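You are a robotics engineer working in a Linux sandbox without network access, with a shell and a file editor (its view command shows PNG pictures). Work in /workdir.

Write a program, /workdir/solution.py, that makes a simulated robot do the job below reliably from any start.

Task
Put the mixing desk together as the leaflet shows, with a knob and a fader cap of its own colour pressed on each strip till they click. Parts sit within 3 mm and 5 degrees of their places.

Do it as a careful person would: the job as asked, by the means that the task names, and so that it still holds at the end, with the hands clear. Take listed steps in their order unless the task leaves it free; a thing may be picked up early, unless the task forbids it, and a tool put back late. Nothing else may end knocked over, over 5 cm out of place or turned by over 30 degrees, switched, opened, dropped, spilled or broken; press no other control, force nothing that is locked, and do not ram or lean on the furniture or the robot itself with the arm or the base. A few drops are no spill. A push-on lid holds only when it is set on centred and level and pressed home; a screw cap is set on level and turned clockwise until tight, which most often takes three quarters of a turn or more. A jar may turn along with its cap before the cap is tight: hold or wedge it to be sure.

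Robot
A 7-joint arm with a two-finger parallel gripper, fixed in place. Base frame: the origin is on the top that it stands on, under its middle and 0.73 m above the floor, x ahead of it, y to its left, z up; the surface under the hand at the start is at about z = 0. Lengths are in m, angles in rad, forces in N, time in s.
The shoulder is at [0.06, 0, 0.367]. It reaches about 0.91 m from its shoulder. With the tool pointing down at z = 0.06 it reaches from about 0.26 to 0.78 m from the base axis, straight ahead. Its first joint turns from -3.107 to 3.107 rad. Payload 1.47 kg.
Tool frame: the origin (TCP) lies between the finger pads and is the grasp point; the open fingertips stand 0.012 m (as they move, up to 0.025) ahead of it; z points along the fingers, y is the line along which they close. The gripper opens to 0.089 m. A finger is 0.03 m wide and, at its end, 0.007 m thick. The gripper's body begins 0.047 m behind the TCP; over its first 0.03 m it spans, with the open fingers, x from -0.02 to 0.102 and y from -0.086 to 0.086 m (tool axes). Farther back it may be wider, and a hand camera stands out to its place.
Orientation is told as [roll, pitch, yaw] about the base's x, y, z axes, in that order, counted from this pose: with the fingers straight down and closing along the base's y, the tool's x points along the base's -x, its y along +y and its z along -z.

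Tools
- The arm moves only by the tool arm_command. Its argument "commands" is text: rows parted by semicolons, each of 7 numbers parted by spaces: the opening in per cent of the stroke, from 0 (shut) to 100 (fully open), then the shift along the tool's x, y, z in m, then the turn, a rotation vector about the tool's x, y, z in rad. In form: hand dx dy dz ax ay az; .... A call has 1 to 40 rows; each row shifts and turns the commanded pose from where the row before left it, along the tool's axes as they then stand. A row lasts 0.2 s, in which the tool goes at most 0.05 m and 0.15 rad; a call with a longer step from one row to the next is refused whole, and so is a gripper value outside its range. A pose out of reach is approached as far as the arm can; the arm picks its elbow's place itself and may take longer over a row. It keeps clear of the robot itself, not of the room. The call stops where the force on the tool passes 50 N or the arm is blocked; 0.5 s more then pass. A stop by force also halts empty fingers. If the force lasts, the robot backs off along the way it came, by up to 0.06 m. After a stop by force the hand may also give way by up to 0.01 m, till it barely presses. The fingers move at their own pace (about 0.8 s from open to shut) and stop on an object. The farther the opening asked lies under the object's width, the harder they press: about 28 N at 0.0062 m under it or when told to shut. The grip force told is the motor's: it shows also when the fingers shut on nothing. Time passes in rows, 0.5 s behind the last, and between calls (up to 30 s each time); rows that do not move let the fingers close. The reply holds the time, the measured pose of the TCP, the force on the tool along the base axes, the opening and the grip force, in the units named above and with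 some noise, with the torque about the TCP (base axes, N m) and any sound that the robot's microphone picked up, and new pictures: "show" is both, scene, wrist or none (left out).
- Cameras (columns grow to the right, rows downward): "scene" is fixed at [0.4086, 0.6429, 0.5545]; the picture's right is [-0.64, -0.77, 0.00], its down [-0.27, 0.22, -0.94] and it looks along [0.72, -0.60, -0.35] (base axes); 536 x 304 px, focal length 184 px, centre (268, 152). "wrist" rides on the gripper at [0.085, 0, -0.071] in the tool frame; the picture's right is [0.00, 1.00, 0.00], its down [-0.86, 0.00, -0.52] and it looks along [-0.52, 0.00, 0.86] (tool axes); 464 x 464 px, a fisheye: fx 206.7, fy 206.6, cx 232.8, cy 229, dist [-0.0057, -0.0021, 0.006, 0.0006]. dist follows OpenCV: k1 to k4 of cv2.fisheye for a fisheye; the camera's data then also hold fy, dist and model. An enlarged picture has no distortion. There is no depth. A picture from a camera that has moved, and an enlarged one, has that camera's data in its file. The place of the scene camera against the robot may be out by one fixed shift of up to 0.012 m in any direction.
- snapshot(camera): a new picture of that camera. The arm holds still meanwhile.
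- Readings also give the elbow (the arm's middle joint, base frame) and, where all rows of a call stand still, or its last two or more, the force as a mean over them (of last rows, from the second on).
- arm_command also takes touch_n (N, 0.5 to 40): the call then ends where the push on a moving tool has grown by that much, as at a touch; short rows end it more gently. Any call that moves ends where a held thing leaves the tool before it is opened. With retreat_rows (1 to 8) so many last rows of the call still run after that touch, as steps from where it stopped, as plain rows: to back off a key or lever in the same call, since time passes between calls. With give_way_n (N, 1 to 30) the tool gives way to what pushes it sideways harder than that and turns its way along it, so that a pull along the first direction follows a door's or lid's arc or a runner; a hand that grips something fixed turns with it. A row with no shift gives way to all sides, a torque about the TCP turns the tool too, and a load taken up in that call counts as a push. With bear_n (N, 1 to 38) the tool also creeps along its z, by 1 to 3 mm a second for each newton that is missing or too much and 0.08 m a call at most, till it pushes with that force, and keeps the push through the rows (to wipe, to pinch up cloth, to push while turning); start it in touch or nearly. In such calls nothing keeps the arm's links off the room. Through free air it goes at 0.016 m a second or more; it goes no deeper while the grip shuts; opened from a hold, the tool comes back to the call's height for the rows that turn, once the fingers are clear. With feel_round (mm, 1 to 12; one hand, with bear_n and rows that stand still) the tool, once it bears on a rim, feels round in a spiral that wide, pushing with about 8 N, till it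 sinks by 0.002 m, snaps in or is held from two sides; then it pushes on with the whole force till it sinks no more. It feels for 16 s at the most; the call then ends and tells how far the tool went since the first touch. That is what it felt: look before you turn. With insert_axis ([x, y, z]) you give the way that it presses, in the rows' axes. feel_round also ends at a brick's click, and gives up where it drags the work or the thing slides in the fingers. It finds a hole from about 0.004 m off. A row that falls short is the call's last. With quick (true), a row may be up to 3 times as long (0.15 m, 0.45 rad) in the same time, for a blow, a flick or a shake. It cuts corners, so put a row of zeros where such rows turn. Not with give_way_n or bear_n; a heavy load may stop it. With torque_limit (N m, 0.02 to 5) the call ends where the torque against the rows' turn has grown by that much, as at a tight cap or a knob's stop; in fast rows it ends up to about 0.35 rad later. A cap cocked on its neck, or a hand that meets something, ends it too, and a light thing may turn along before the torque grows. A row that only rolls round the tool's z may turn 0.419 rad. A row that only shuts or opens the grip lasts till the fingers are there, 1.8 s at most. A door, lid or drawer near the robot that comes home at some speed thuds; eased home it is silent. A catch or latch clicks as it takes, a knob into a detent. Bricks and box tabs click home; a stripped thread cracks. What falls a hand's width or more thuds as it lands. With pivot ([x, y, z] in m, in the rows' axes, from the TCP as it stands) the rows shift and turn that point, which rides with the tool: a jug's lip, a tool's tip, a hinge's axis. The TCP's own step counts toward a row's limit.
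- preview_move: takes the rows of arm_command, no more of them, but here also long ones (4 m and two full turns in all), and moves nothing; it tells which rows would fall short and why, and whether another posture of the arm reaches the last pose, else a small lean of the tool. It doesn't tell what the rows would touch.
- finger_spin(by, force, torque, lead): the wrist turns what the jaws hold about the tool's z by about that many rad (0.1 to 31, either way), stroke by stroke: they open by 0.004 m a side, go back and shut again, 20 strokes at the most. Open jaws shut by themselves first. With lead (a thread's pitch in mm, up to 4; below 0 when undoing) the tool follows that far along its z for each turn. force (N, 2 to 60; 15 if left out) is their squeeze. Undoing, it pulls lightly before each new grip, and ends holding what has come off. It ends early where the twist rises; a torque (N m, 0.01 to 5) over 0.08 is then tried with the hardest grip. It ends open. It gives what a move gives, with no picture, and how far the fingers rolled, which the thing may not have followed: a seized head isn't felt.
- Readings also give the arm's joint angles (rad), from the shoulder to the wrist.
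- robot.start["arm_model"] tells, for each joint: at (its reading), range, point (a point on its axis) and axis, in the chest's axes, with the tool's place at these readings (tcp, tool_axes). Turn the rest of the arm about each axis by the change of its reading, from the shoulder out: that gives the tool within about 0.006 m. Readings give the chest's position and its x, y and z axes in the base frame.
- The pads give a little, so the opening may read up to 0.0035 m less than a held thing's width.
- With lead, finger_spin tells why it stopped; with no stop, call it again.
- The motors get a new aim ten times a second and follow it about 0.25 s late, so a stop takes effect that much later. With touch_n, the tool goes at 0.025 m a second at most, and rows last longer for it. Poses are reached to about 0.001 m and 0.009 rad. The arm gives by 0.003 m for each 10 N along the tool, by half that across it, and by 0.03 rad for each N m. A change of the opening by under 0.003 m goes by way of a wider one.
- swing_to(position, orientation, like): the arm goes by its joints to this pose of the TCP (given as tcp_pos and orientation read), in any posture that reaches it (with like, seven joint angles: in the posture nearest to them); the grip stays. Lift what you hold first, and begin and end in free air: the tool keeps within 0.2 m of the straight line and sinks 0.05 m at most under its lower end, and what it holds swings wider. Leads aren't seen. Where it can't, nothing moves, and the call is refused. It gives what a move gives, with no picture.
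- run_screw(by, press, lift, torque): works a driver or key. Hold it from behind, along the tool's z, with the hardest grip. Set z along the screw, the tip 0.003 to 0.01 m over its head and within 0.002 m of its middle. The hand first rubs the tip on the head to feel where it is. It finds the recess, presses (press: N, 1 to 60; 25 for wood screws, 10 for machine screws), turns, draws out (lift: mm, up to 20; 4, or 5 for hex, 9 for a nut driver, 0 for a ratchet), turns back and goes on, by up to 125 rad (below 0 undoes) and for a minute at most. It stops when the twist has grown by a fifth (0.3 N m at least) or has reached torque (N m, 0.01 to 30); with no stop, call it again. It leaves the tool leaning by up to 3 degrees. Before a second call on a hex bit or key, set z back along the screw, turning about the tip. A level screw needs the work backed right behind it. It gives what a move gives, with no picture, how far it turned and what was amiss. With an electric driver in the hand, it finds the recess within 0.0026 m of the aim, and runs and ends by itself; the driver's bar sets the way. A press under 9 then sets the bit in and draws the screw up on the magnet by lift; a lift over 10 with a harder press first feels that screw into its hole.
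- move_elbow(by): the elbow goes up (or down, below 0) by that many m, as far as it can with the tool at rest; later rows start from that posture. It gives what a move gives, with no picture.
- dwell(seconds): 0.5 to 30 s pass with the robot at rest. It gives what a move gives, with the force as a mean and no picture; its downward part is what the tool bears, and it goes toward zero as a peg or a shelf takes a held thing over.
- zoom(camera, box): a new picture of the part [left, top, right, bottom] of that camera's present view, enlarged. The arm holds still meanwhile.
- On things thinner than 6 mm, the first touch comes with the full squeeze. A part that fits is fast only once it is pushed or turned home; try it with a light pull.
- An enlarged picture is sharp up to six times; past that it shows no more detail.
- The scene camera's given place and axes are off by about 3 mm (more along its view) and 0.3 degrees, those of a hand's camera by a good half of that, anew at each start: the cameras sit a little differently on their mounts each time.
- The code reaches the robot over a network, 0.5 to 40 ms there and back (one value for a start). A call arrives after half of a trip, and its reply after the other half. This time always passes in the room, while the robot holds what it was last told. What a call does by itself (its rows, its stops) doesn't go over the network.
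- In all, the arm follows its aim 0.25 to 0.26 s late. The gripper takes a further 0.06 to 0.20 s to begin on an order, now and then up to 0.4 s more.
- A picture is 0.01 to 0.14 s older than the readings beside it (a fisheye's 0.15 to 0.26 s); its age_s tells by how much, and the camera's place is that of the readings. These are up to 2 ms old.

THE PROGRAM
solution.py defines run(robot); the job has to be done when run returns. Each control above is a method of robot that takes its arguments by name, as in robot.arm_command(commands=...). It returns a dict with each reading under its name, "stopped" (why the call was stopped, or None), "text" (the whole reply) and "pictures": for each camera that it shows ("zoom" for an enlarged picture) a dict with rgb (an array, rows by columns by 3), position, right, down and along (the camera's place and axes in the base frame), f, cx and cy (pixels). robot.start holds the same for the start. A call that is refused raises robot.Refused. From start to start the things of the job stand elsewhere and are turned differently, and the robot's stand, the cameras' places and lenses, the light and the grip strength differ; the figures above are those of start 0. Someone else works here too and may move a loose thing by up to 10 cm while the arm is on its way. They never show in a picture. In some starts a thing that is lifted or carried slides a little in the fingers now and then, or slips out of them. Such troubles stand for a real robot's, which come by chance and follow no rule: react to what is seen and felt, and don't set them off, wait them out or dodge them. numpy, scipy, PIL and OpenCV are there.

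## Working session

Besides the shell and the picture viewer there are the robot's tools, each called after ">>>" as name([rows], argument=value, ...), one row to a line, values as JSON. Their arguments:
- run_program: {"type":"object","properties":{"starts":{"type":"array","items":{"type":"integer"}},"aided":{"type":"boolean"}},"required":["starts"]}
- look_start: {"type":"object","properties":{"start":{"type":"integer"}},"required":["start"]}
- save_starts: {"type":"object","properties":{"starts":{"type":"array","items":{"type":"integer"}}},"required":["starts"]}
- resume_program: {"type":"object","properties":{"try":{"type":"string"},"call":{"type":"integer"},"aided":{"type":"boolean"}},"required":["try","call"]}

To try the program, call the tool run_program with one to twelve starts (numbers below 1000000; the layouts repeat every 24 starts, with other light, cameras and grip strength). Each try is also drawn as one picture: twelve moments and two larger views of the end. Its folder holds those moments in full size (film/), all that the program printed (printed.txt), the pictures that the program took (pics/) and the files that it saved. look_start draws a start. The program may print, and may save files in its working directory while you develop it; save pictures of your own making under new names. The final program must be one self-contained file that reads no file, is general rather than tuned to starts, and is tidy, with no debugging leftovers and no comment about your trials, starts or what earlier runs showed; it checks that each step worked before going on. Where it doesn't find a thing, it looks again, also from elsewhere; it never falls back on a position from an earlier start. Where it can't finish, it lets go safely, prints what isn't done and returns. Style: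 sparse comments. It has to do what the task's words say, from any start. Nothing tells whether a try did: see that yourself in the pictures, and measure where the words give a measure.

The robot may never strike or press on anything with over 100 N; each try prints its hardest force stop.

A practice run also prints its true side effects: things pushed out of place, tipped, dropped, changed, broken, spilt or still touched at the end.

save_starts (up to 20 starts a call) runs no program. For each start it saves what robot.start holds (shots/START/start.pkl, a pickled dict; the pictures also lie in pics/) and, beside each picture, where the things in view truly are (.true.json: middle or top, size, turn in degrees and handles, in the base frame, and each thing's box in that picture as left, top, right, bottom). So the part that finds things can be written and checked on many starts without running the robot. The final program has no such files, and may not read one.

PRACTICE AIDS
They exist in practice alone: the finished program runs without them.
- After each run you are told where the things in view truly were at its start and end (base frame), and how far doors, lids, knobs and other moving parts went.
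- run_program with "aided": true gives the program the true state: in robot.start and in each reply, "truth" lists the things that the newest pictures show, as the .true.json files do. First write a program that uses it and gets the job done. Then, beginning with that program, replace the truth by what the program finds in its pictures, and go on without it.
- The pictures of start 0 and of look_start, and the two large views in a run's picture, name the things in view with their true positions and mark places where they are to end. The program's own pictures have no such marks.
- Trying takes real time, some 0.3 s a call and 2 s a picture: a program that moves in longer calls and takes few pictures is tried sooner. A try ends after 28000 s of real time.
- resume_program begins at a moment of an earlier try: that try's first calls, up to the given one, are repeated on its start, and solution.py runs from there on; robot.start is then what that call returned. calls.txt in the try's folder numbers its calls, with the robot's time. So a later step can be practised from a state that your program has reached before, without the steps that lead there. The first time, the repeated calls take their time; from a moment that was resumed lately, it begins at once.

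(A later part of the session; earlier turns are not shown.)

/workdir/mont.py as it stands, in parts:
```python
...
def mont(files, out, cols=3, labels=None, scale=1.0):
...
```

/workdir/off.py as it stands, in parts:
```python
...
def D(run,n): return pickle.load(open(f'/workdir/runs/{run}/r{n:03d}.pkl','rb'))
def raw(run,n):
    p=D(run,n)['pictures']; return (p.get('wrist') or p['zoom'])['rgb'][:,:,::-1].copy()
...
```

```bash
cd /workdir && cat src/d_job.py
```

```text
# ---------------------------------------------------------------- grasps

Thing = namedtuple('Thing', 'colour part pose low high')
Grasp = namedtuple('Grasp', 'yaw lean along width')
FINGER = 15 * MM
LOOK_ABOVE = 45 * MM


def tool_for(part, T, grasp, depth=None):
    """The tool's pose on the top of an upright part; the fingers lean to the part's front."""
    lead, lean = finger_lead(part.width), grasp.lean * DEG
    tool = turned(T, grasp.yaw) @ pose((grasp.along * MM, 0, 0), (0, -lean, 0)) @ DOWN \
        @ shift(x=10 * MM * np.sin(lean), z=7 * MM - lead)
    lowest = apply(tool, [(-FINGER, 0, lead), (FINGER, 0, lead)])[:, 2].min()
    if depth is None:
        depth = (11.5 if part is STRIP else 13.5) * MM
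    return shift(z=T[2, 3] - depth - lowest) @ tool


def breadth(part, yaw):
    """The part's width between fingers that are turned by this yaw."""
    return np.ptp(part.hull[:, :2] @ (-np.sin(yaw * DEG), np.cos(yaw * DEG)))


def grasps_of(part):
    """The ways to grip an upright part, each with what counts against it."""
    yaws = (0,) if part is STRIP else range(-90, 91, 15)
    offsets = (0, -15, 15, -30, 30, -40, 40) if part is STRIP else (0,)
    return [(abs(yaw) / 40 + (part is CAP) * abs(wrap(yaw, 90)) / 6 + abs(along) / 12 - play / 10,
             Grasp(yaw, lean, along, breadth(part, yaw) + play * MM))
            for yaw, lean, along, play in product(yaws, range(-20, 50, 5), offsets, (20, 14, 9))]


def centred(held):
    return shift(y=-held[1, 3]) @ held


def hand_points(tool, width):
    lead = finger_lead(width)
    fingers = [(x, side * (width / 2 + out * MM), lead - up * MM)
               for x, side, (out, up) in product(np.linspace(-FINGER, FINGER, 5), (-1, 1),
                                                 ((0, 0), (7, 0), (11, 7), (15, 14), (19, 21), (23, 28)))]
    body = product(np.linspace(-0.02, 0.102, 7), np.linspace(-1, 1, 9) * (width / 2 + 0.042), [-0.047])
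    return apply(tool, fingers + list(body))


def clearance(points, things):
    gaps = [0.03]
    for thing in things:
        local = apply(inv(thing.pose), points)
        gaps.append(np.maximum(thing.low - local, local - thing.high).max(1).min())
    return min(gaps)


# ---------------------------------------------------------------- the job

class Job:
    def __init__(self, robot):
        self.robot, self.arm = robot, Arm(robot)
        self.frame, self.order = None, []
        self.loose, self.placed = [], {}
        self.in_hand, self.blocked = None, set()

    def covers(self):
        return [(PARTS[name], self.frame @ T) for (name, _), T in self.placed.items()]

    def obstacles(self):
        return self.loose + [Thing(None, part, T, part.low, part.high)
                             for part, T in [(FRAME, self.frame)] + self.covers()]

    def hover(self, T, z):
        """Bring the empty hand over a place, or as near to it as the arm reaches."""
        goal = flat((*T[:2, 3], z), heading(self.frame)) @ DOWN
        inward = (self.arm.shoulder - goal[:3, 3]) * (0.01, 0.01, 0)
        while not self.arm.reaches(goal):
            goal = pose(inward) @ goal
        self.arm.width = STROKE
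        self.arm.travel(goal)

    def lookout(self, aside=0.0):
        self.hover(self.frame @ shift(0.02, aside), LOOKOUT)
        return self.arm.look()

    def balance(self, view):
        """Take the grey board in front of the frame as neutral."""
        points = apply(self.frame, [(0.11, y, -FRAME.height) for y in np.arange(-0.3, 0.3, 0.01)])
        uv = view.project(points).astype(int).clip(0, len(view.rgb) - 1)
        grey = np.median(view.picture['rgb'][uv[:, 1], uv[:, 0]], 0) + 1.0
        self.arm.gains = grey.mean() / grey

    def measure_frame(self):
        """Refine the frame's pose from the lookout; tells whether it is there."""
        view = self.lookout()
        spotted = spot_frame(view)
        if spotted is not None and gap(spotted, self.frame) > 6 * MM:
            self.frame = spotted
        self.balance(view)
        view = self.arm.zoom(apply(self.frame, FRAME.hull))
        found = best_fit([view], FRAME, around(self.frame), LEVEL, covers=self.covers())
        log('frame', show(found.pose), found.score)  #DEV
        self.frame = flat((*found.pose[:2, 3], BOARD + FRAME.height), heading(found.pose))
        return found.score > 0.5

    def find_frame(self, view):
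        self.frame = spot_frame(view)
        return self.frame is not None and self.measure_frame()

    def calibrate_camera(self):
        views = []
        for z, yaw in ((LOOKOUT, 0), (0.15, -60), (0.15, 60), (0.13, 0)):
            self.arm.go(turned(at_height(self.frame, z), yaw) @ DOWN)
            views.append(self.arm.zoom(apply(self.frame, FRAME.hull)))
        self.arm.mount, self.frame = calibrate(views, self.frame)
        log('mount', self.arm.mount / UNITS, show(self.frame))  #DEV

    def read_leaflet(self):
        arm = self.arm
        for aside, pitch in product((0, -0.15, 0.15), (0, 0.45)):
            arm.go(self.frame @ pose((0, aside, LOOKOUT - self.frame[2, 3]), (0, pitch, 0)) @ DOWN)
            view = arm.look()
            rows = leaflet_rows(view)
            if rows:
                pixels = np.vstack([row[1] for row in rows])
                rows += leaflet_rows(arm.zoom(view.eye[:3, 3] + 0.3 * view.rays(pixels)))
            orders = [row[0] for row in rows]
            log('leaflet', [''.join(c[0] for c in o) for o in orders])  #DEV
            for order in orders:
                if orders.count(order) >= max(2, 0.7 * len(orders)):
                    self.order = order
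                    return True
        return False

    def get_ready(self):
        """Find the frame and read the leaflet; a leaflet that has fallen over is stood up first."""
        arm = self.arm
        angles = list(0.6 * bearing(arm.tcp) + np.array([0, -0.6, 0.6, -1.2, 1.2]))
        for _ in range(8):
            try:
                view = arm.swing(angles.pop(0))
                if self.find_frame(view) and self.read_leaflet():
                    return
                easel = self.find_easel(view)
                if easel is not None:
                    angles.insert(0, bearing(easel))
                    self.stand_up(easel)
            except (Trouble, self.robot.Refused) as trouble:
                print(f'Trouble: {trouble}')
                self.let_go()
            if not angles:
                break
        raise Trouble('the frame and a readable leaflet were not found')

    # ------------------------------------------------------------ a fallen leaflet

    def find_easel(self, view):
        """The pose of the leaflet's easel, if it lies on its face."""
        angle = bearing(spot_easel([view]) @ shift(0.15))
        views = [self.arm.swing(angle + turn) for turn in (0.22, -0.22)]
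        found = fit(views, EASEL, spot_easel(views), LYING, reach=20 * MM)
        log('easel', show(found.pose), found.score, [is_blank(view, found.pose) for view in views])  #DEV
        if found.score > 0.55 and any(is_blank(view, found.pose) for view in views):
            return found.pose

    def way_up(self, easel):
        """A bare place for the easel, and the tool's poses from gripping its foot to setting it there."""
        arm, views = self.arm, []
        for side in (-0.08, 0.08):
            arm.go(flat((0, 0, ALOFT), bearing(easel)) @ shift(0.32, side) @ DOWN)
            views.append(arm.look())
        arm.swing(bearing(easel))
        rim = pose(RIM * MM, (0, -90 * DEG - FOLD, 0)) @ shift(z=14 * MM)
        grips = sorted((turned(rim, 90), turned(rim, -90)), key=lambda grip: -(easel @ grip)[0, 0])
        for spot, grip in product(bare_spots(views, easel)[:15], grips):
            poses = [easel, shift(z=0.11) @ easel, flat(apply(easel, (0.12, 0, 0.11)), heading(spot)) @ shift(-0.12)]
            poses += [spot @ pose((0, 0, z), (0, slope * DEG + FOLD - np.pi, 0))
                      for slope, z in ((75, 0.12), (38, 0.03), (38, -0.015))]
            path = [easel @ grip @ shift(z=-0.09)] + [T @ grip for T in poses]
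            log('spot', show(spot))  #DEV
            if arm.can_follow(path + [pose(spot[:3, 0] * -0.085) @ at_height(path[-1], 0.045)]):
                return spot, path
        raise Trouble('there is no place to stand the leaflet')

    def stand_up(self, easel):
        """Lift the easel off the kit by its foot, set its fold down and let the foot sink to the table."""
        arm = self.arm
        spot, (above, tool, *carried, landed) = self.way_up(easel)
        arm.width = 0.06
        arm.go(above)
        if not arm.lower(tool, spare=8 * MM):
            raise Trouble('the hand met something on its way to the leaflet')
        arm.grip(0)
        self.in_hand = (arm.tcp, 0.06)
        for goal in carried:
            if not arm.holds():
                raise Trouble('the leaflet is not in the fingers')
            arm.go(goal, step=0.02)
        arm.feel(landed, 3)
        arm.grip(0.03)
        self.in_hand = None
        back = spot[:3, 0] * -0.043
        arm.go(pose(back) @ at_height(arm.tcp, 0.045), step=6 * MM)
        arm.go(pose(back) @ arm.tcp, step=4 * MM)
        arm.go(at_height(arm.tcp, ALOFT + 0.06))
        arm.width = STROKE

    # ------------------------------------------------------------ finding parts

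    def survey(self, aside=0.0):
        """List the patches of colour that two lookouts place low beside the frame or on it."""
        views = [self.lookout(aside + side) for side in (-0.06, 0.06)]
        self.loose = []
        for colour in COLOURS:
            for T, size in patches(views, colour):
                x, y, z = apply(inv(self.frame), T[:3, 3])
                top = 0.085 if x > -0.1 else 0.047
                taken = colour in self.order and ('strip', colour) in self.placed \
                    and gap(self.frame @ self.placed['strip', colour], T) < 0.04
                if -0.015 < T[2, 3] < top and np.hypot(x, y) < 0.5 and not taken:
                    half = np.append(size / 2, 12 * MM)
                    part = STRIP if size[0] > 70 * MM else None
                    self.loose.append(Thing(colour, part, T, -half - (0, 0, 0.03), half))
                    log('lead', colour, np.array([x, y, T[2, 3], *size]) * 1e3)  #DEV
        self.loose.sort(key=lambda thing: thing.pose[2, 3] > 0.047)

    def measure(self, part, guesses, slack=LEVEL, view=None):
        view = view or self.arm.zoom(apply(guesses[0], part.hull * 1.3))
        return best_fit([view], part, guesses, slack, outline=part is not STRIP)

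    def identify(self, thing):
        """Look at a patch from above and tell which part it is and how it stands."""
        self.hover(thing.pose, HIGH)
        half = thing.high + (0.025, 0.025, 0)
        view = self.arm.zoom(apply(thing.pose, list(product(*zip(-half, half)))))
        best = (0.6, None)
        for part in (STRIP,) if thing.part is STRIP else (KNOB, CAP):
            prints = [view.footprint(blob, BOARD + part.height - 8 * MM) for blob in view.blobs(thing.colour, 300)]
            prints = [T for T, size in prints if 0.6 < size[0] / max(part.high - part.low) < 1.7]
            if not prints:
                continue
            T = at_height(min(prints, key=lambda T: gap(T, thing.pose)), BOARD + part.height)
            ahead = flat(T[:3, 3], heading(self.frame))
            guesses = {'strip': [T, turned(T, 180)], 'knob': [ahead],
                       'fader cap': [turned(ahead, a) for a in (0, 22, -22, 45, -45, 68, -68, 90)]}[part.name]
            found = self.measure(part, around(*guesses), view=view)
            log('cand', part.name, show(T)[:2], show(found.pose), round(found.score, 2), tru(thing.colour, part))  #DEV
            best = max(best, (found.score, Thing(thing.colour, part, found.pose, part.low, part.high)),
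                       key=lambda result: result[0])
            if best[0] > 0.85:
                break
        return best[1]

    def find(self, part, colour):
        for aside in (None, 0.0, -0.15, 0.15):
            if aside is not None:
                self.survey(aside)
            for thing in list(self.loose):
                if thing.colour == colour and (thing.part is part or (thing.part is None and part is not STRIP)):
                    self.loose = [other for other in self.loose if other is not thing]
                    thing = self.identify(thing)
                    if thing and thing.part is part:
                        return thing.pose
                    if thing:
                        self.loose.append(thing)
        raise Trouble(f'the {colour} {part.name} was not found')

    # ------------------------------------------------------------ picking

    def outreach(self, points):
        return np.linalg.norm((points - self.frame[:3, 3])[..., :2], axis=-1).max()

    def best_grasp(self, part, T, grasps, wary, depth=None):
        """The plainest grasp within reach that leaves the hand room, and that room.

        A wary hand also keeps close to the middle of the kit."""
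        things, options = self.obstacles(), []
        for cost, grasp in grasps:
            tool = tool_for(part, T, grasp, depth)
            if self.arm.reaches(tool) and self.arm.reaches(at_height(tool, HIGH)):
                points = hand_points(tool, grasp.width)
                room = min(clearance(points, things), points[:, 2].min() - BOARD + 2 * MM)
                cost += abs(grasp.lean) / 10 + max(0, 4 - room / MM) + wary * self.outreach(points) / (5 * MM)
                options.append((cost, grasp, room))
        if not options:
            raise Trouble(f'the {part.name} is out of reach')
        log('grasp', min(options))  #DEV
        return min(options)[1:]

    def free_strip(self, T, wary):
        """Take a strip by its fader post and draw it to where there is more room."""
        arm, things = self.arm, self.obstacles()
        body = list(product(np.linspace(-0.066, 0.066, 12), (-0.022, 0, 0.022), [-0.022]))

        def room(way):
            return clearance(apply(pose(way) @ T, body), things)

        ways = [size * np.array([np.cos(a), np.sin(a), 0])
                for size, a in product((0, 0.02, 0.04), np.arange(12) * 30 * DEG)]
        least = min(room(ways[0]), 3 * MM) - MM
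        way = max((way for way in ways if all(room(way * k / 3) > least for k in (1, 2, 3))),
                  key=lambda way: room(way) - (0.1 + wary) * self.outreach(T[:3, 3] + way))
        pinches = [(abs(yaw) / 90, Grasp(yaw, lean, 0, 24 * MM)) for yaw, lean in product((0, -90, 90), (0, -15, 15, 30))]
        post = T @ shift(POSTS[CAP.name])
        grasp, _ = self.best_grasp(STRIP, post, pinches, wary, -1.5 * MM)
        tool = tool_for(STRIP, post, grasp, -1.5 * MM)
        arm.width = grasp.width
        arm.travel(at_height(tool, HIGH))
        log('free', way, show(tool))  #DEV
        if arm.lower(shift(z=15 * MM) @ tool) and arm.lower(tool, spare=2 * MM):
            arm.grip(0)
            arm.move(shift(z=1.5 * MM) @ pose(way) @ arm.tcp, step=5 * MM, touch_n=10)
            arm.grip(grasp.width)

    def pick(self, part, colour):
        """Grip the part and return its pose in the tool's frame."""
        arm, wary = self.arm, (part.name, colour) in self.blocked
        T = self.find(part, colour)
        grasp, room = self.best_grasp(part, T, grasps_of(part), wary and part is not STRIP)
        tool = tool_for(part, T, grasp)
        if part is STRIP and room < -2 * MM:
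            self.free_strip(T, wary)
            raise Trouble(f'the {colour} strip was hemmed in')
        arm.width = grasp.width
        arm.travel(at_height(tool, HIGH))
        arm.lower(shift(z=LOOK_ABOVE) @ tool)
        found = self.measure(part, around(T))
        log('close', show(found.pose), found.score, tru(colour, part))  #DEV
        if found.score < 0.6:
            raise Trouble(f'the {colour} {part.name} is no longer where it was')
        T = found.pose
        tool = tool_for(part, T, grasp)
        if not arm.lower(tool, spare=4 * MM):
            wary = room > 4 * MM and arm.tcp[2, 3] > tool[2, 3] + 15 * MM
            if wary:
                self.blocked.add((part.name, colour))
            if part is STRIP:
                self.free_strip(T, wary)
            raise Trouble(f'the hand met something on its way to the {colour} {part.name}')
        if not arm.stopped:
            arm.trim(tool, 0.8 * MM)
        arm.grip(0)
        if not breadth(part, 90 * round(grasp.yaw / 90)) - 4 * MM < arm.opening < breadth(part, grasp.yaw) + 4 * MM:
            arm.grip(grasp.width)
            raise Trouble(f'the grip missed the {colour} {part.name}')
        self.in_hand = (arm.tcp, grasp.width)
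        guesses = [T, turned(T, wrap(grasp.yaw, 90))] if part is CAP else [T]
        found = self.measure(part, [arm.tcp @ centred(inv(arm.tcp) @ guess) for guess in guesses])
        log('gripped', show(inv(T) @ found.pose), found.score, show(DOWN @ inv(arm.tcp) @ found.pose), tru(colour, part))  #DEV
        if found.score < 0.45:
            raise Trouble(f'the {colour} {part.name} sits badly in the fingers')
        return centred(inv(arm.tcp) @ found.pose)

    def let_go(self):
        """Put a held part back where it was taken, and lift the hand clear."""
        arm = self.arm
        if arm.holds() and self.in_hand:
            tool, width = self.in_hand
            arm.travel(shift(z=0.1) @ tool)
            arm.feel(shift(z=-3 * MM) @ tool)
            arm.grip(width)
        self.in_hand = None
        arm.move(at_height(arm.tcp, max(arm.tcp[2, 3], HIGH)))

    # ------------------------------------------------------------ fitting

    def base_of(self, part, colour):
        """What the part goes on, that thing's pose, and the part's place on it."""
        if part is STRIP:
            return FRAME, self.frame, shift(0, SLOTS[self.order.index(colour)] * MM, STRIP_SEAT)
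        return STRIP, self.frame @ self.placed['strip', colour], shift(POSTS[part.name], 0, part.height)

    def aim(self, part, colour, held):
        """Measure the held part and its place in one picture."""
        arm = self.arm
        base, at, offset = self.base_of(part, colour)
        area = product((-0.03, 0.09), (-0.03, 0.03)) if part is STRIP else product((-0.02, 0.06), (-0.02, 0.02))
        ground = apply(at @ at_height(offset, 0), [(x, y, 0) for x, y in area])
        view = arm.zoom(np.vstack([apply(arm.tcp @ held, part.hull), ground]))
        guesses = [shift(z=-drop * MM) @ arm.tcp @ held for drop in (0, 3, 6, 9, -3)]
        if part is STRIP:
            own = best_fit([view], part, guesses, SWUNG)
        else:
            own = best_fit([view], part, guesses, SLID, good=0.88)
        covers = [(part, own.pose)] + [cover for cover in self.covers() if cover[0] is not base]
        under = best_fit([view], base, around(at), LEVEL, covers=covers)
        log('aim', show(inv(arm.tcp @ held) @ own.pose), round(own.score, 2), show(under.pose), round(under.score, 2), tru(colour, part), 'est', show(own.pose)[:3])  #DEV
        if own.score < 0.5:
            raise Trouble(f'the {colour} {part.name} has shifted in the fingers')
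        if under.score < 0.5:
            raise Trouble(f'the {base.name} is no longer where it was')
        return inv(arm.tcp) @ own.pose, under.pose @ offset

    def press(self, part, goal, insist):
        """Feel the way down to the goal; tells whether the part went home."""
        arm = self.arm

        def home():
            log('felt', (arm.tcp[:3, 3] - goal[:3, 3]) * 1e3, arm.sounds, (arm.stopped or '')[:90])  #DEV
            return arm.tcp[2, 3] < goal[2, 3] + 2 * MM if part is STRIP else 'snap' in arm.sounds

        arm.sounds = ''
        arm.feel(shift(z=-3 * MM) @ goal, 4, step=2 * MM)
        if insist and not home() and arm.holds():
            arm.wiggle(6 if part is STRIP else 13)
        return home() and arm.holds()

    def put(self, part, colour, held):
        arm = self.arm
        _, at, offset = self.base_of(part, colour)
        place = at @ offset
        depth = STRIP.height - STRIP_SEAT if part is STRIP else POST_HEIGHT
        arm.travel(at_height(place, CLEAR + part.height) @ inv(held), step=0.025)
        held, place = self.aim(part, colour, held)
        for attempt, x in enumerate((0, 0, 0.8, -0.8, 0) if part is STRIP else (-0.4, 0, 2.5, -2.5)):
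            arm.go(shift(z=depth + 3 * MM) @ place @ inv(held), step=0.015)
            held, place = self.aim(part, colour, held)
            goal = place @ shift(x * MM) @ inv(held)
            arm.go(shift(z=depth + 1.5 * MM) @ goal, rest=1)
            arm.trim(shift(z=depth + 1.5 * MM) @ goal)
            if self.press(part, goal, insist=part is not STRIP or attempt > 3):
                break
        else:
            raise Trouble(f'the {colour} {part.name} did not go home')
        arm.grip(arm.opening + (11 if part is STRIP else 18) * MM)
        self.in_hand = None
        arm.go(shift(z=LOOK_ABOVE) @ goal)
        found = fit([arm.zoom(apply(place, part.hull * 1.3))], part, place,
                    LEVEL * (1, 1, 5, 1, 1, 1) if part is STRIP else LEVEL)
        log('placed', show(found.pose), found.score, show(inv(place) @ found.pose), arm.sounds, tru(colour, part))  #DEV
        if found.score < 0.6 or gap(found.pose, place) > 6 * MM or found.pose[2, 3] > place[2, 3] + 2.5 * MM \
                or 'pop' in arm.sounds:
            raise Trouble(f'the {colour} {part.name} did not stay in its place')
        self.placed[part.name, colour] = inv(self.frame) @ found.pose

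    def install(self, part, colour):
        try:
            self.put(part, colour, self.pick(part, colour))
        except Trouble as trouble:
            print(f'Trouble: {trouble}')
            log('TROUBLE', trouble, tru(colour, part))  #DEV
            self.arm.look()  #DEV
            self.let_go()
            self.measure_frame()
            self.survey()
            log('after', tru(colour, part))  #DEV

    def run(self):
        self.get_ready()
        self.calibrate_camera()
        STAGE(self)  #DEV
        for part, _, colour, _ in product((STRIP, KNOB, CAP), range(2), self.order, range(3)):
            if (part.name, colour) not in self.placed and (part is STRIP or ('strip', colour) in self.placed):
                log('=====', colour, part.name)  #DEV
                self.install(part, colour)
        self.lookout()
        missing = [f'{colour} {name}' for name, colour in product(PARTS, self.order)
                   if (name, colour) not in self.placed]
        print('Not fitted: ' + ', '.join(missing) if missing else 'The mixing desk is complete.')


def run(robot):
    try:
        Job(robot).run()
    except (Trouble, robot.Refused) as trouble:
        print(f'The mixing desk is not assembled: {trouble}')
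```

```bash
cd /workdir && cat src/stage1.py src/x2.py; echo ----; cat off.py; ls runs | tail -30; ls runs/026_start32 | head -30; cat runs/026_start32/printed.txt
```

```text
def carry(job, part, colour, x, y, yaw=0, drop=0.0, pre=None):
    """stage: put a part at frame-relative x, y"""
    arm = job.arm
    held = job.pick(part, colour)
    T = at_height(job.frame @ flat((x, y, 0), yaw * DEG), BOARD + part.height + drop)
    if pre is not None: T = T @ pre
    arm.travel(at_height(T, max(CLEAR + part.height, T[2, 3])) @ inv(held))
    if drop: arm.go(T @ inv(held))
    else: arm.feel(shift(z=-2 * MM) @ T @ inv(held))
    arm.grip(arm.opening + (30 if drop else 5) * MM); job.in_hand = None
    arm.go(at_height(arm.tcp, max(HIGH, arm.tcp[2, 3])))

def shove(job, colour, way):
    arm = job.arm
    T = job.find(STRIP, colour)
    tool = tool_for(STRIP, T @ shift(POSTS[CAP.name]), Grasp(90, 0, 0, 0), -1.5 * MM)
    arm.width = 0.024; arm.travel(at_height(tool, HIGH)); arm.lower(shift(z=15 * MM) @ tool); arm.lower(tool); arm.grip(0)
    arm.move(shift(z=1.5 * MM) @ pose(way) @ arm.tcp, step=5 * MM, touch_n=10); arm.grip(0.024)
    arm.go(at_height(arm.tcp, HIGH)); arm.look()
    print('shoved', colour, show(T)[:2], way, tru(colour, STRIP))

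def STAGE(job):
    shove(job, 'blue', (0.03, -0.04, 0))
    shove(job, 'yellow', (0.0, -0.026, 0))
    carry(job, CAP, 'green', 0.113, 0.03, 30)
    carry(job, CAP, 'red', 0.06, 0.29, 0) if 0 else None
    job.survey()
----
import pickle, time, sys, glob, os
exec(open('/workdir/src/a_model.py').read()+open('/workdir/src/b_vision.py').read())
from mont import mont
np.set_printoptions(precision=2,suppress=True,linewidth=200)
def tcp_of(d):
    T=np.eye(4); T[:3,:3]=Rotation.from_euler('xyz',d['orientation']).as_matrix()@np.diag([-1.,1,-1]); T[:3,3]=d['tcp_pos']; return T
def D(run,n): return pickle.load(open(f'/workdir/runs/{run}/r{n:03d}.pkl','rb'))
def raw(run,n):
    p=D(run,n)['pictures']; return (p.get('wrist') or p['zoom'])['rgb'][:,:,::-1].copy()
def V(run,n,mount=np.zeros(6),g=np.ones(3)):
    d=D(run,n); p=d['pictures']; return View(p.get('wrist') or p['zoom'],tcp_of(d),d['opening'],mount,np.array(g))
def show(T): return None if T is None else np.r_[T[:3,3]*1e3,np.degrees(rotvec(T))]
def pic(v,k=1): return cv2.resize(np.clip(v.rgb[:,:,::-1]*(90/v.light.mean()),0,255).astype(np.uint8),None,fx=k,fy=k,interpolation=cv2.INTER_CUBIC)
def draw(v,part,T,outline=False,covers=(),k=1,im=None):
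    im=pic(v,k) if im is None else im
    e=find_edges(v,part,T,0.5e-3,outline,covers); r=misfit(v,e,T)
    for u,ok in zip(v.project(apply(T,e.points)),e.valid&(abs(r)<1.5)): cv2.circle(im,tuple(((u+.5)*k-.5).round().astype(int)),1,(255,255,0) if ok else (255,0,255),-1)
    return im
017_start25
017_start29
017_start6
017_start9
018_start14
018_start23
018_start34
018_start35
018_start36
018_start37
018_start38
018_start40
018_start42
018_start44
019_start1
020_start5
021_start7
022_start7
023_start8
024_start7
025_start31
025_start32
025_start55
025_start56
025_start79
025_start8
026_start32
026_start55
026_start79
026_start8
calls.txt
film
film.png
log.txt
pics
printed.txt
r000.pkl
r002.pkl
r004.pkl
r006.pkl
r008.pkl
r010.pkl
r012.pkl
r014.pkl
r016.pkl
r018.pkl
r033.pkl
r035.pkl
r036.pkl
r038.pkl
r039.pkl
r041.pkl
r043.pkl
r045.pkl
r047.pkl
r050.pkl
r052.pkl
r054.pkl
r056.pkl
r059.pkl
Trouble: a move fell short (stopped in row 8: the held thing left the tool; the commanded pose is now the measured one)
Trouble: the blue knob was not found
Trouble: the blue knob was not found
Trouble: the blue knob was not found
Trouble: the blue knob was not found
Trouble: the blue knob was not found
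Not fitted: blue knob
```

View /workdir/start0/pics/000_scene.png

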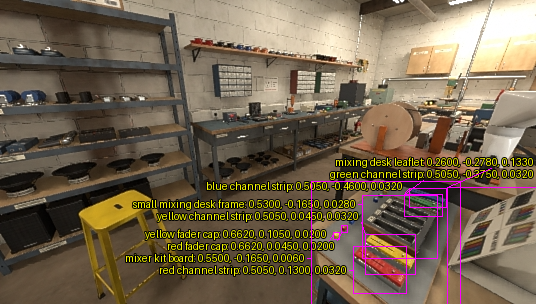

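```bash
cd /workdir && grep -n -A40 'TROUBLE a move' runs/026_start32/log.txt | cut -c1-220 | head -80; cat mont.py
```

```text
271:TROUBLE a move fell short (stopped in row 8: the held thing left the tool; the commanded pose is now the measured one) ([0.608, -0.213, 0.05], 73.0, 0)
272-   #187 snapshot {'camera': 'wrist'}
273-   #188 arm_command [ 546.9 -173.   180.1] [  -0.11   -0.17 -179.79] F [0.1, -0.1, 0.0] T [0.02, -0.02, 0.0] op 0.0   
274-   #189 arm_command [ 546.8 -170.9  299.4] [  -0.23   -0.4  -179.79] F [0.0, 1.0, -0.5] T [0.01, -0.03, 0.02] op 0.0888   
275-   #190 arm_command [ 550.3 -166.   300.6] [   0.17    0.4  -179.68] F [-0.1, 0.4, 0.2] T [-0.03, -0.01, -0.02] op 0.0888   
276-   #191 snapshot {'camera': 'wrist'}
277-   #192 zoom {'camera': 'wrist', 'box': [133, 82, 330, 280]}
278-frame [ 529.94 -164.76   41.99   -0.01   -0.01    0.08] 0.9451219512195121
279-   #193 arm_command [ 550.2 -226.6  300. ] [  0.     0.   179.79] F [-0.4, -0.4, -1.0] T [0.01, 0.0, -0.02] op 0.0888   
280-   #194 snapshot {'camera': 'wrist'}
281-   #195 arm_command [ 549.4 -104.   300.3] [  0.     0.   179.79] F [-1.1, 0.0, 0.6] T [-0.01, 0.0, 0.03] op 0.0888   
282-   #196 snapshot {'camera': 'wrist'}
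283-lead red [133.55 214.23  12.96  23.37  16.39]
284-lead yellow [132.19 272.65  15.24  25.13  15.3 ]
285-lead green [133.2   91.13  15.61  23.04  17.46]
286-lead green [ 132.55 -154.01    7.75   22.06   19.46]
287-lead blue [ 79.36 -48.84  50.53  27.75  20.59]
288-lead blue [133.12 151.75  16.89  25.87  19.48]
289-after ([0.608, -0.213, 0.05], 73.0, 0)
290-===== blue knob
291-   #197 arm_command [661.9 -12.3 178.8] [   0.      0.   -179.68] F [0.4, 0.4, -0.8] T [-0.02, -0.03, -0.02] op 0.0888   
292-   #198 zoom {'camera': 'wrist', 'box': [195, 149, 273, 227]}
293-cand knob [661.76 -15.42] [664.43 -16.12  29.6   -0.01  -0.     0.08] 0.24 ([0.608, -0.213, 0.05], 73.0, 0)
294-cand fader cap [661.73 -15.42] [661.66 -15.33  29.58  -0.     0.04   0.06] 1.0 ([0.662, -0.015, 0.02], 90.0, 0)
295-   #199 arm_command [ 610.5 -213.9  180.2] [   0.      0.   -179.68] F [-0.7, 0.9, -0.5] T [0.01, 0.0, 0.02] op 0.0888   
296-   #200 zoom {'camera': 'wrist', 'box': [188, 153, 281, 246]}
297-cand knob [ 593.16 -215.  ] [ 592.72 -212.4    29.61    0.     -0.01    0.08] 0.31 ([0.608, -0.213, 0.05], 73.0, 0)
298-cand fader cap [ 593.11 -215.  ] [ 596.55 -214.73   29.49    0.     -0.     23.51] 0.34 ([0.662, -0.015, 0.02], 90.0, 0)
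299-   #201 arm_command [ 608.7 -212.8  299.3] [   0.      0.11 -179.68] F [-0.2, -0.6, -0.1] T [0.0, 0.01, 0.01] op 0.0888   
300-   #202 arm_command [ 550.8 -225.4  301.3] [  0.     0.   179.91] F [0.4, 0.8, -0.3] T [0.0, -0.01, 0.01] op 0.0888   
301-   #203 snapshot {'camera': 'wrist'}
302-   #204 arm_command [ 550.2 -104.9  300. ] [  0.    -0.11 179.91] F [0.3, -0.2, -0.1] T [-0.01, 0.02, 0.03] op 0.0888   
303-   #205 snapshot {'camera': 'wrist'}
304-lead red [133.75 214.95  13.75  23.37  16.51]
305-lead yellow [133.28 277.28   9.25  25.64  15.52]
306-lead green [133.53  92.01  17.09  22.9   17.34]
307-lead green [ 134.03 -153.96    5.4    21.51   19.69]
308-lead blue [ 80.19 -48.41  52.31  27.8   20.61]
309-lead blue [133.26 153.12  15.41  26.55  17.7 ]
310-   #206 arm_command [663.1 -10.4 179.9] [   0.     -0.23 -179.79] F [0.2, -0.5, 0.9] T [-0.04, -0.01, 0.03] op 0.0888   
311-   #207 zoom {'camera': 'wrist', 'box': [195, 148, 275, 228]}
import sys, cv2, numpy as np
def mont(files, out, cols=3, labels=None, scale=1.0):
    ims=[cv2.imread(f) if isinstance(f,str) else f for f in files]
    if scale!=1: ims=[cv2.resize(i,None,fx=scale,fy=scale,interpolation=cv2.INTER_AREA if scale<1 else cv2.INTER_CUBIC) for i in ims]
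    h=max(i.shape[0] for i in ims); w=max(i.shape[1] for i in ims)
    rows=(len(ims)+cols-1)//cols
    M=np.zeros((rows*h,cols*w,3),np.uint8)
    for k,i in enumerate(ims):
        r,c=divmod(k,cols); M[r*h:r*h+i.shape[0],c*w:c*w+i.shape[1]]=i
        if labels: cv2.putText(M,str(labels[k]),(c*w+4,r*h+18),0,0.6,(0,255,255),2)
    cv2.imwrite(out,M)
if __name__=='__main__':
    mont(sys.argv[3:],sys.argv[1],int(sys.argv[2]),[f.split('/')[-1][:-4] for f in sys.argv[3:]])
```

```bash
cd /workdir && python3 -c "
from off import *
mont([raw('026_start32',n) for n in (187,191,192,200)],'v/a.png',2)
" && sed -n 255,271p runs/026_start32/log.txt | cut -c1-240
```

```text
cand knob [661.23 -15.58] [664.28 -16.17  29.58  -0.01   0.     0.11] 0.22 ([0.662, -0.255, 0.02], 90.0, 0)
cand fader cap [661.2  -15.58] [661.14 -15.47  29.55  -0.     0.04   0.31] 1.0 ([0.662, -0.015, 0.02], 90.0, 0)
   #177 arm_command [ 663.8 -256.9  181.4] [  -0.06   -0.11 -179.79] F [0.7, 0.3, -1.4] T [0.0, 0.01, 0.01] op 0.0888   
   #178 zoom {'camera': 'wrist', 'box': [191, 148, 269, 225]}
cand knob [ 661.45 -255.25] [ 661.63 -255.     29.65   -0.01    0.04    0.11] 0.92 ([0.662, -0.255, 0.02], 90.0, 0)
grasp (np.float64(-2.0), Grasp(yaw=0, lean=0, along=0, width=np.float64(0.0414)), np.float64(0.00847976544777162))
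   #179 arm_command [ 661.4 -255.3   84. ] [ -0.11  -0.06 179.68] F [0.8, 0.2, 0.3] T [0.0, 0.01, -0.01] op 0.0411 {'touch_n': 5.0}  
   #180 zoom {'camera': 'wrist', 'box': [193, 192, 270, 269]}
close [ 660.9  -255.43   29.76   -0.04    0.12    0.11] 0.8867924528301887 ([0.662, -0.255, 0.02], 90.0, 0)
   #181 arm_command [ 661.5 -254.6   42.3] [   0.4     0.   -179.79] F [-0.3, -0.6, 1.3] T [-0.01, 0.0, 0.0] op 0.0411 {'touch_n': 5.0}  
   #182 arm_command [ 660.6 -255.1   41.2] [  -0.06   -0.23 -179.79] F [0.1, 0.3, 0.6] T [0.02, 0.04, 0.0] op 0.0411   
   #183 arm_command [ 660.9 -255.7   41.3] [  -0.06   -0.23 -179.79] F [-0.3, 0.2, 0.5] T [0.02, 0.01, 0.02] op 0.022   
   #184 zoom {'camera': 'wrist', 'box': [193, 228, 270, 305]}
gripped [-0.67 -0.13 -0.34 -0.07  0.14 -0.  ] 0.8490566037735849 [ -0.61   0.13 -11.88  -0.16   0.04  -0.1 ] ([0.662, -0.256, 0.021], 90.0, 1)
   #185 arm_command [ 661.3 -255.4  122.7] [  -0.06   -0.23 -179.79] F [-0.1, 0.0, 0.5] T [0.01, 0.04, 0.01] op 0.022   
   #186 arm_command [ 546.9 -172.4  121.9] [  -0.23   -0.17 -179.68] F [-0.1, 1.3, -0.5] T [-0.12, 0.0, 0.03] op 0.0  stopped in row 8: the held thing left the tool; the commanded pose is now the measured one 
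TROUBLE a move fell short (stopped in row 8: the held thing left the tool; the commanded pose is now the measured one) ([0.608, -0.213, 0.05], 73.0, 0)
```

View /workdir/v/a.png

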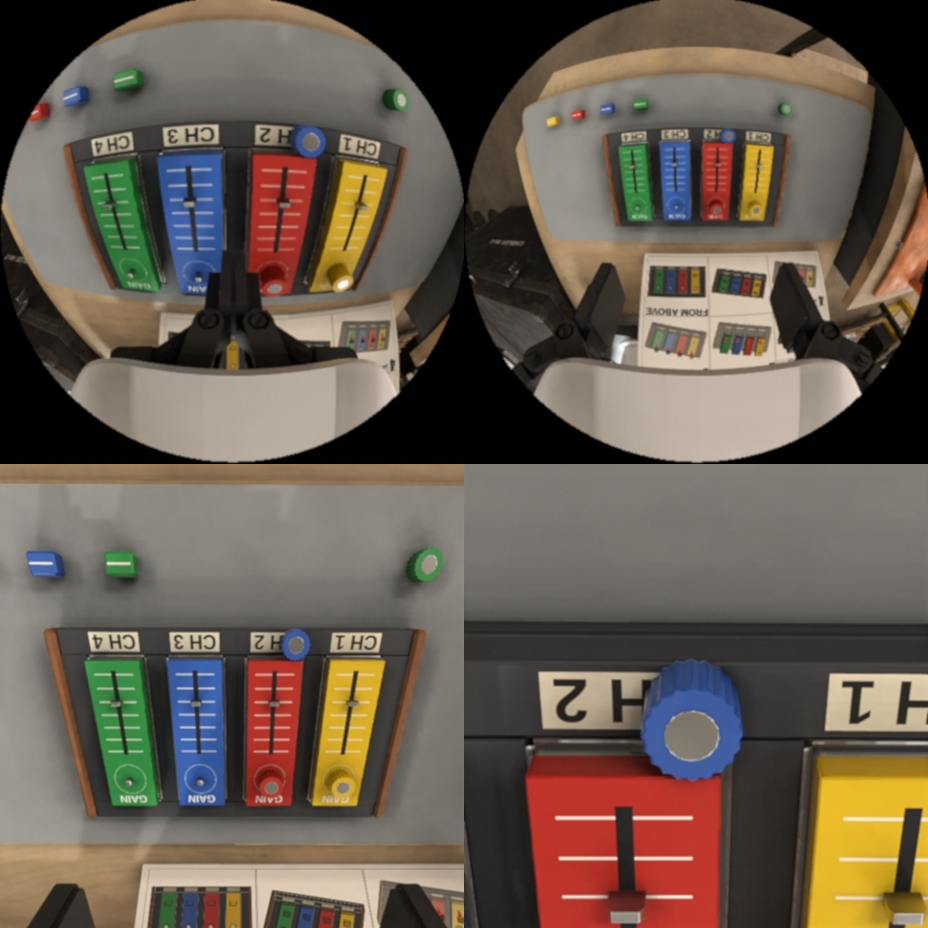

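```bash
cd /workdir && python3 -c "
from off import *
d=D('026_start32',0)
print(np.array(d['arm_model']['range']).T, d['arm_model']['at'])
print([ (t['name'],t.get('size')) for t in d['truth']])
import glob
ns=sorted(int(f[-7:-4]) for f in glob.glob('runs/026_start32/r*.pkl'))
print(ns)
" ; grep -n -A22 '===== yellow strip' runs/026_start32/log.txt | cut -c1-170
```

```text
[[-3.05 -2.02 -3.05 -0.05 -3.05 -1.66 -3.05]
 [ 3.05  2.06  3.05  3.16  3.05  3.11  3.05]] [1.05558, -0.24696, -0.49445, 2.1937, -0.12654, 1.1692, -2.51799]
[('blue channel strip', [0.044, 0.132, 0.042]), ('green channel strip', [0.044, 0.132, 0.042]), ('yellow channel strip', [0.044, 0.132, 0.042]), ('red channel strip', [0.044, 0.132, 0.042]), ('yellow gain knob', [0.022, 0.022, 0.018]), ('red gain knob', [0.022, 0.022, 0.018]), ('yellow fader cap', [0.022, 0.016, 0.018]), ('red fader cap', [0.022, 0.016, 0.018])]
[0, 2, 4, 6, 8, 10, 12, 14, 16, 18, 33, 35, 36, 38, 39, 41, 43, 45, 47, 50, 52, 54, 56, 59, 62, 64, 69, 72, 75, 78, 81, 83, 93, 96, 98, 101, 104, 106, 112, 115, 117, 120, 123, 125, 131, 134, 136, 139, 142, 145, 147, 152, 155, 157, 160, 163, 166, 168, 173, 176, 178, 180, 184, 187, 191, 192, 194, 196, 198, 200, 203, 205, 207, 209, 212, 214, 216, 218, 221, 223, 225, 227, 228, 232, 233, 235, 237, 239, 241, 244, 246, 248, 250, 253, 255, 257, 259, 262, 264, 266, 268, 269, 273, 274, 276, 278, 280, 282, 285, 288, 291, 293, 301, 304, 306, 309, 311, 313, 315, 318, 320, 322, 324, 327, 329, 331, 333, 334, 338, 339, 341, 343, 345, 347, 350, 352, 354, 356, 359, 361, 363, 365, 368, 370, 372, 374, 375, 379, 380, 382, 384, 386, 388, 391, 393, 395, 397, 400, 402, 404, 406, 409, 411, 413, 415, 416, 420, 421, 423, 425, 427, 429, 435, 438, 440, 446, 449, 452, 455, 458, 460, 466, 469, 471, 474, 477, 479, 486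, 489, 491, 496, 499, 501, 508, 511]
53:===== yellow strip
54-   #48 arm_command [ 531.3 -165.5  300.6] [   0.11    0.06 -180.02] F [0.5, -0.5, -0.6] T [0.01, -0.02, -0.01] op 0.0885   
55-   #49 arm_command [ 548.6 -226.   298.6] [  -0.29   -0.11 -179.91] F [0.0, -0.2, -0.5] T [0.01, -0.03, -0.01] op 0.0885   
56-   #50 snapshot {'camera': 'wrist'}
57-   #51 arm_command [ 549.6 -103.9  301.1] [   0.29    0.11 -179.91] F [0.2, 0.8, 0.5] T [0.02, 0.0, 0.03] op 0.0885   
58-   #52 snapshot {'camera': 'wrist'}
59-lead red [-31.87 307.97  33.11 135.99  51.97]
60-lead red [134.73 217.07   9.21  23.65  16.96]
61-lead red [ 135.42 -286.79   -5.46   18.47   16.03]
62-lead yellow [-24.78 214.25  34.85 135.8   53.01]
63-lead yellow [134.53 278.81   8.11  27.02  16.99]
64-lead yellow [ 135.12 -220.65   -4.73   19.38   13.61]
65-lead green [ -22.96 -210.68   38.68  136.     58.82]
66-lead green [134.01  93.29  12.45  21.42  19.45]
67-lead green [ 134.72 -155.72    1.68   19.89   19.84]
68-lead blue [ -23.85 -297.72   35.55  137.36   59.24]
69-lead blue [134.23 154.27  11.97  26.96  17.93]
70-lead blue [134.74 -91.38  13.4   25.24  22.69]
71-   #53 arm_command [503.7  49.  180.1] [  -0.4     0.11 -179.85] F [-0.5, -0.2, -0.4] T [0.04, -0.01, 0.0] op 0.0885   
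72-   #54 zoom {'camera': 'wrist', 'box': [152, 107, 314, 268]}
73-cand strip [501.65  44.3 ] [504.29  44.72  44.04   0.     0.02   0.09] 0.98 ([0.505, 0.045, 0.032], 90.0, 0)
74-grasp (np.float64(-2.0), Grasp(yaw=0, lean=0, along=0, width=np.float64(0.064)), np.float64(0.008023735226386663))
75-   #55 arm_command [504.7  44.1 101.8] [   0.23   -0.29 -179.91] F [-0.6, 0.6, 0.8] T [-0.01, 0.02, 0.0] op 0.064 {'touch_n': 5.0}  
```

```bash
cd /workdir && python3 -c "
from off import *
mont([raw('026_start32',n) for n in (41,43,45,47,54,64)],'v/a.png',3)
"
```

```text
(no output)
```

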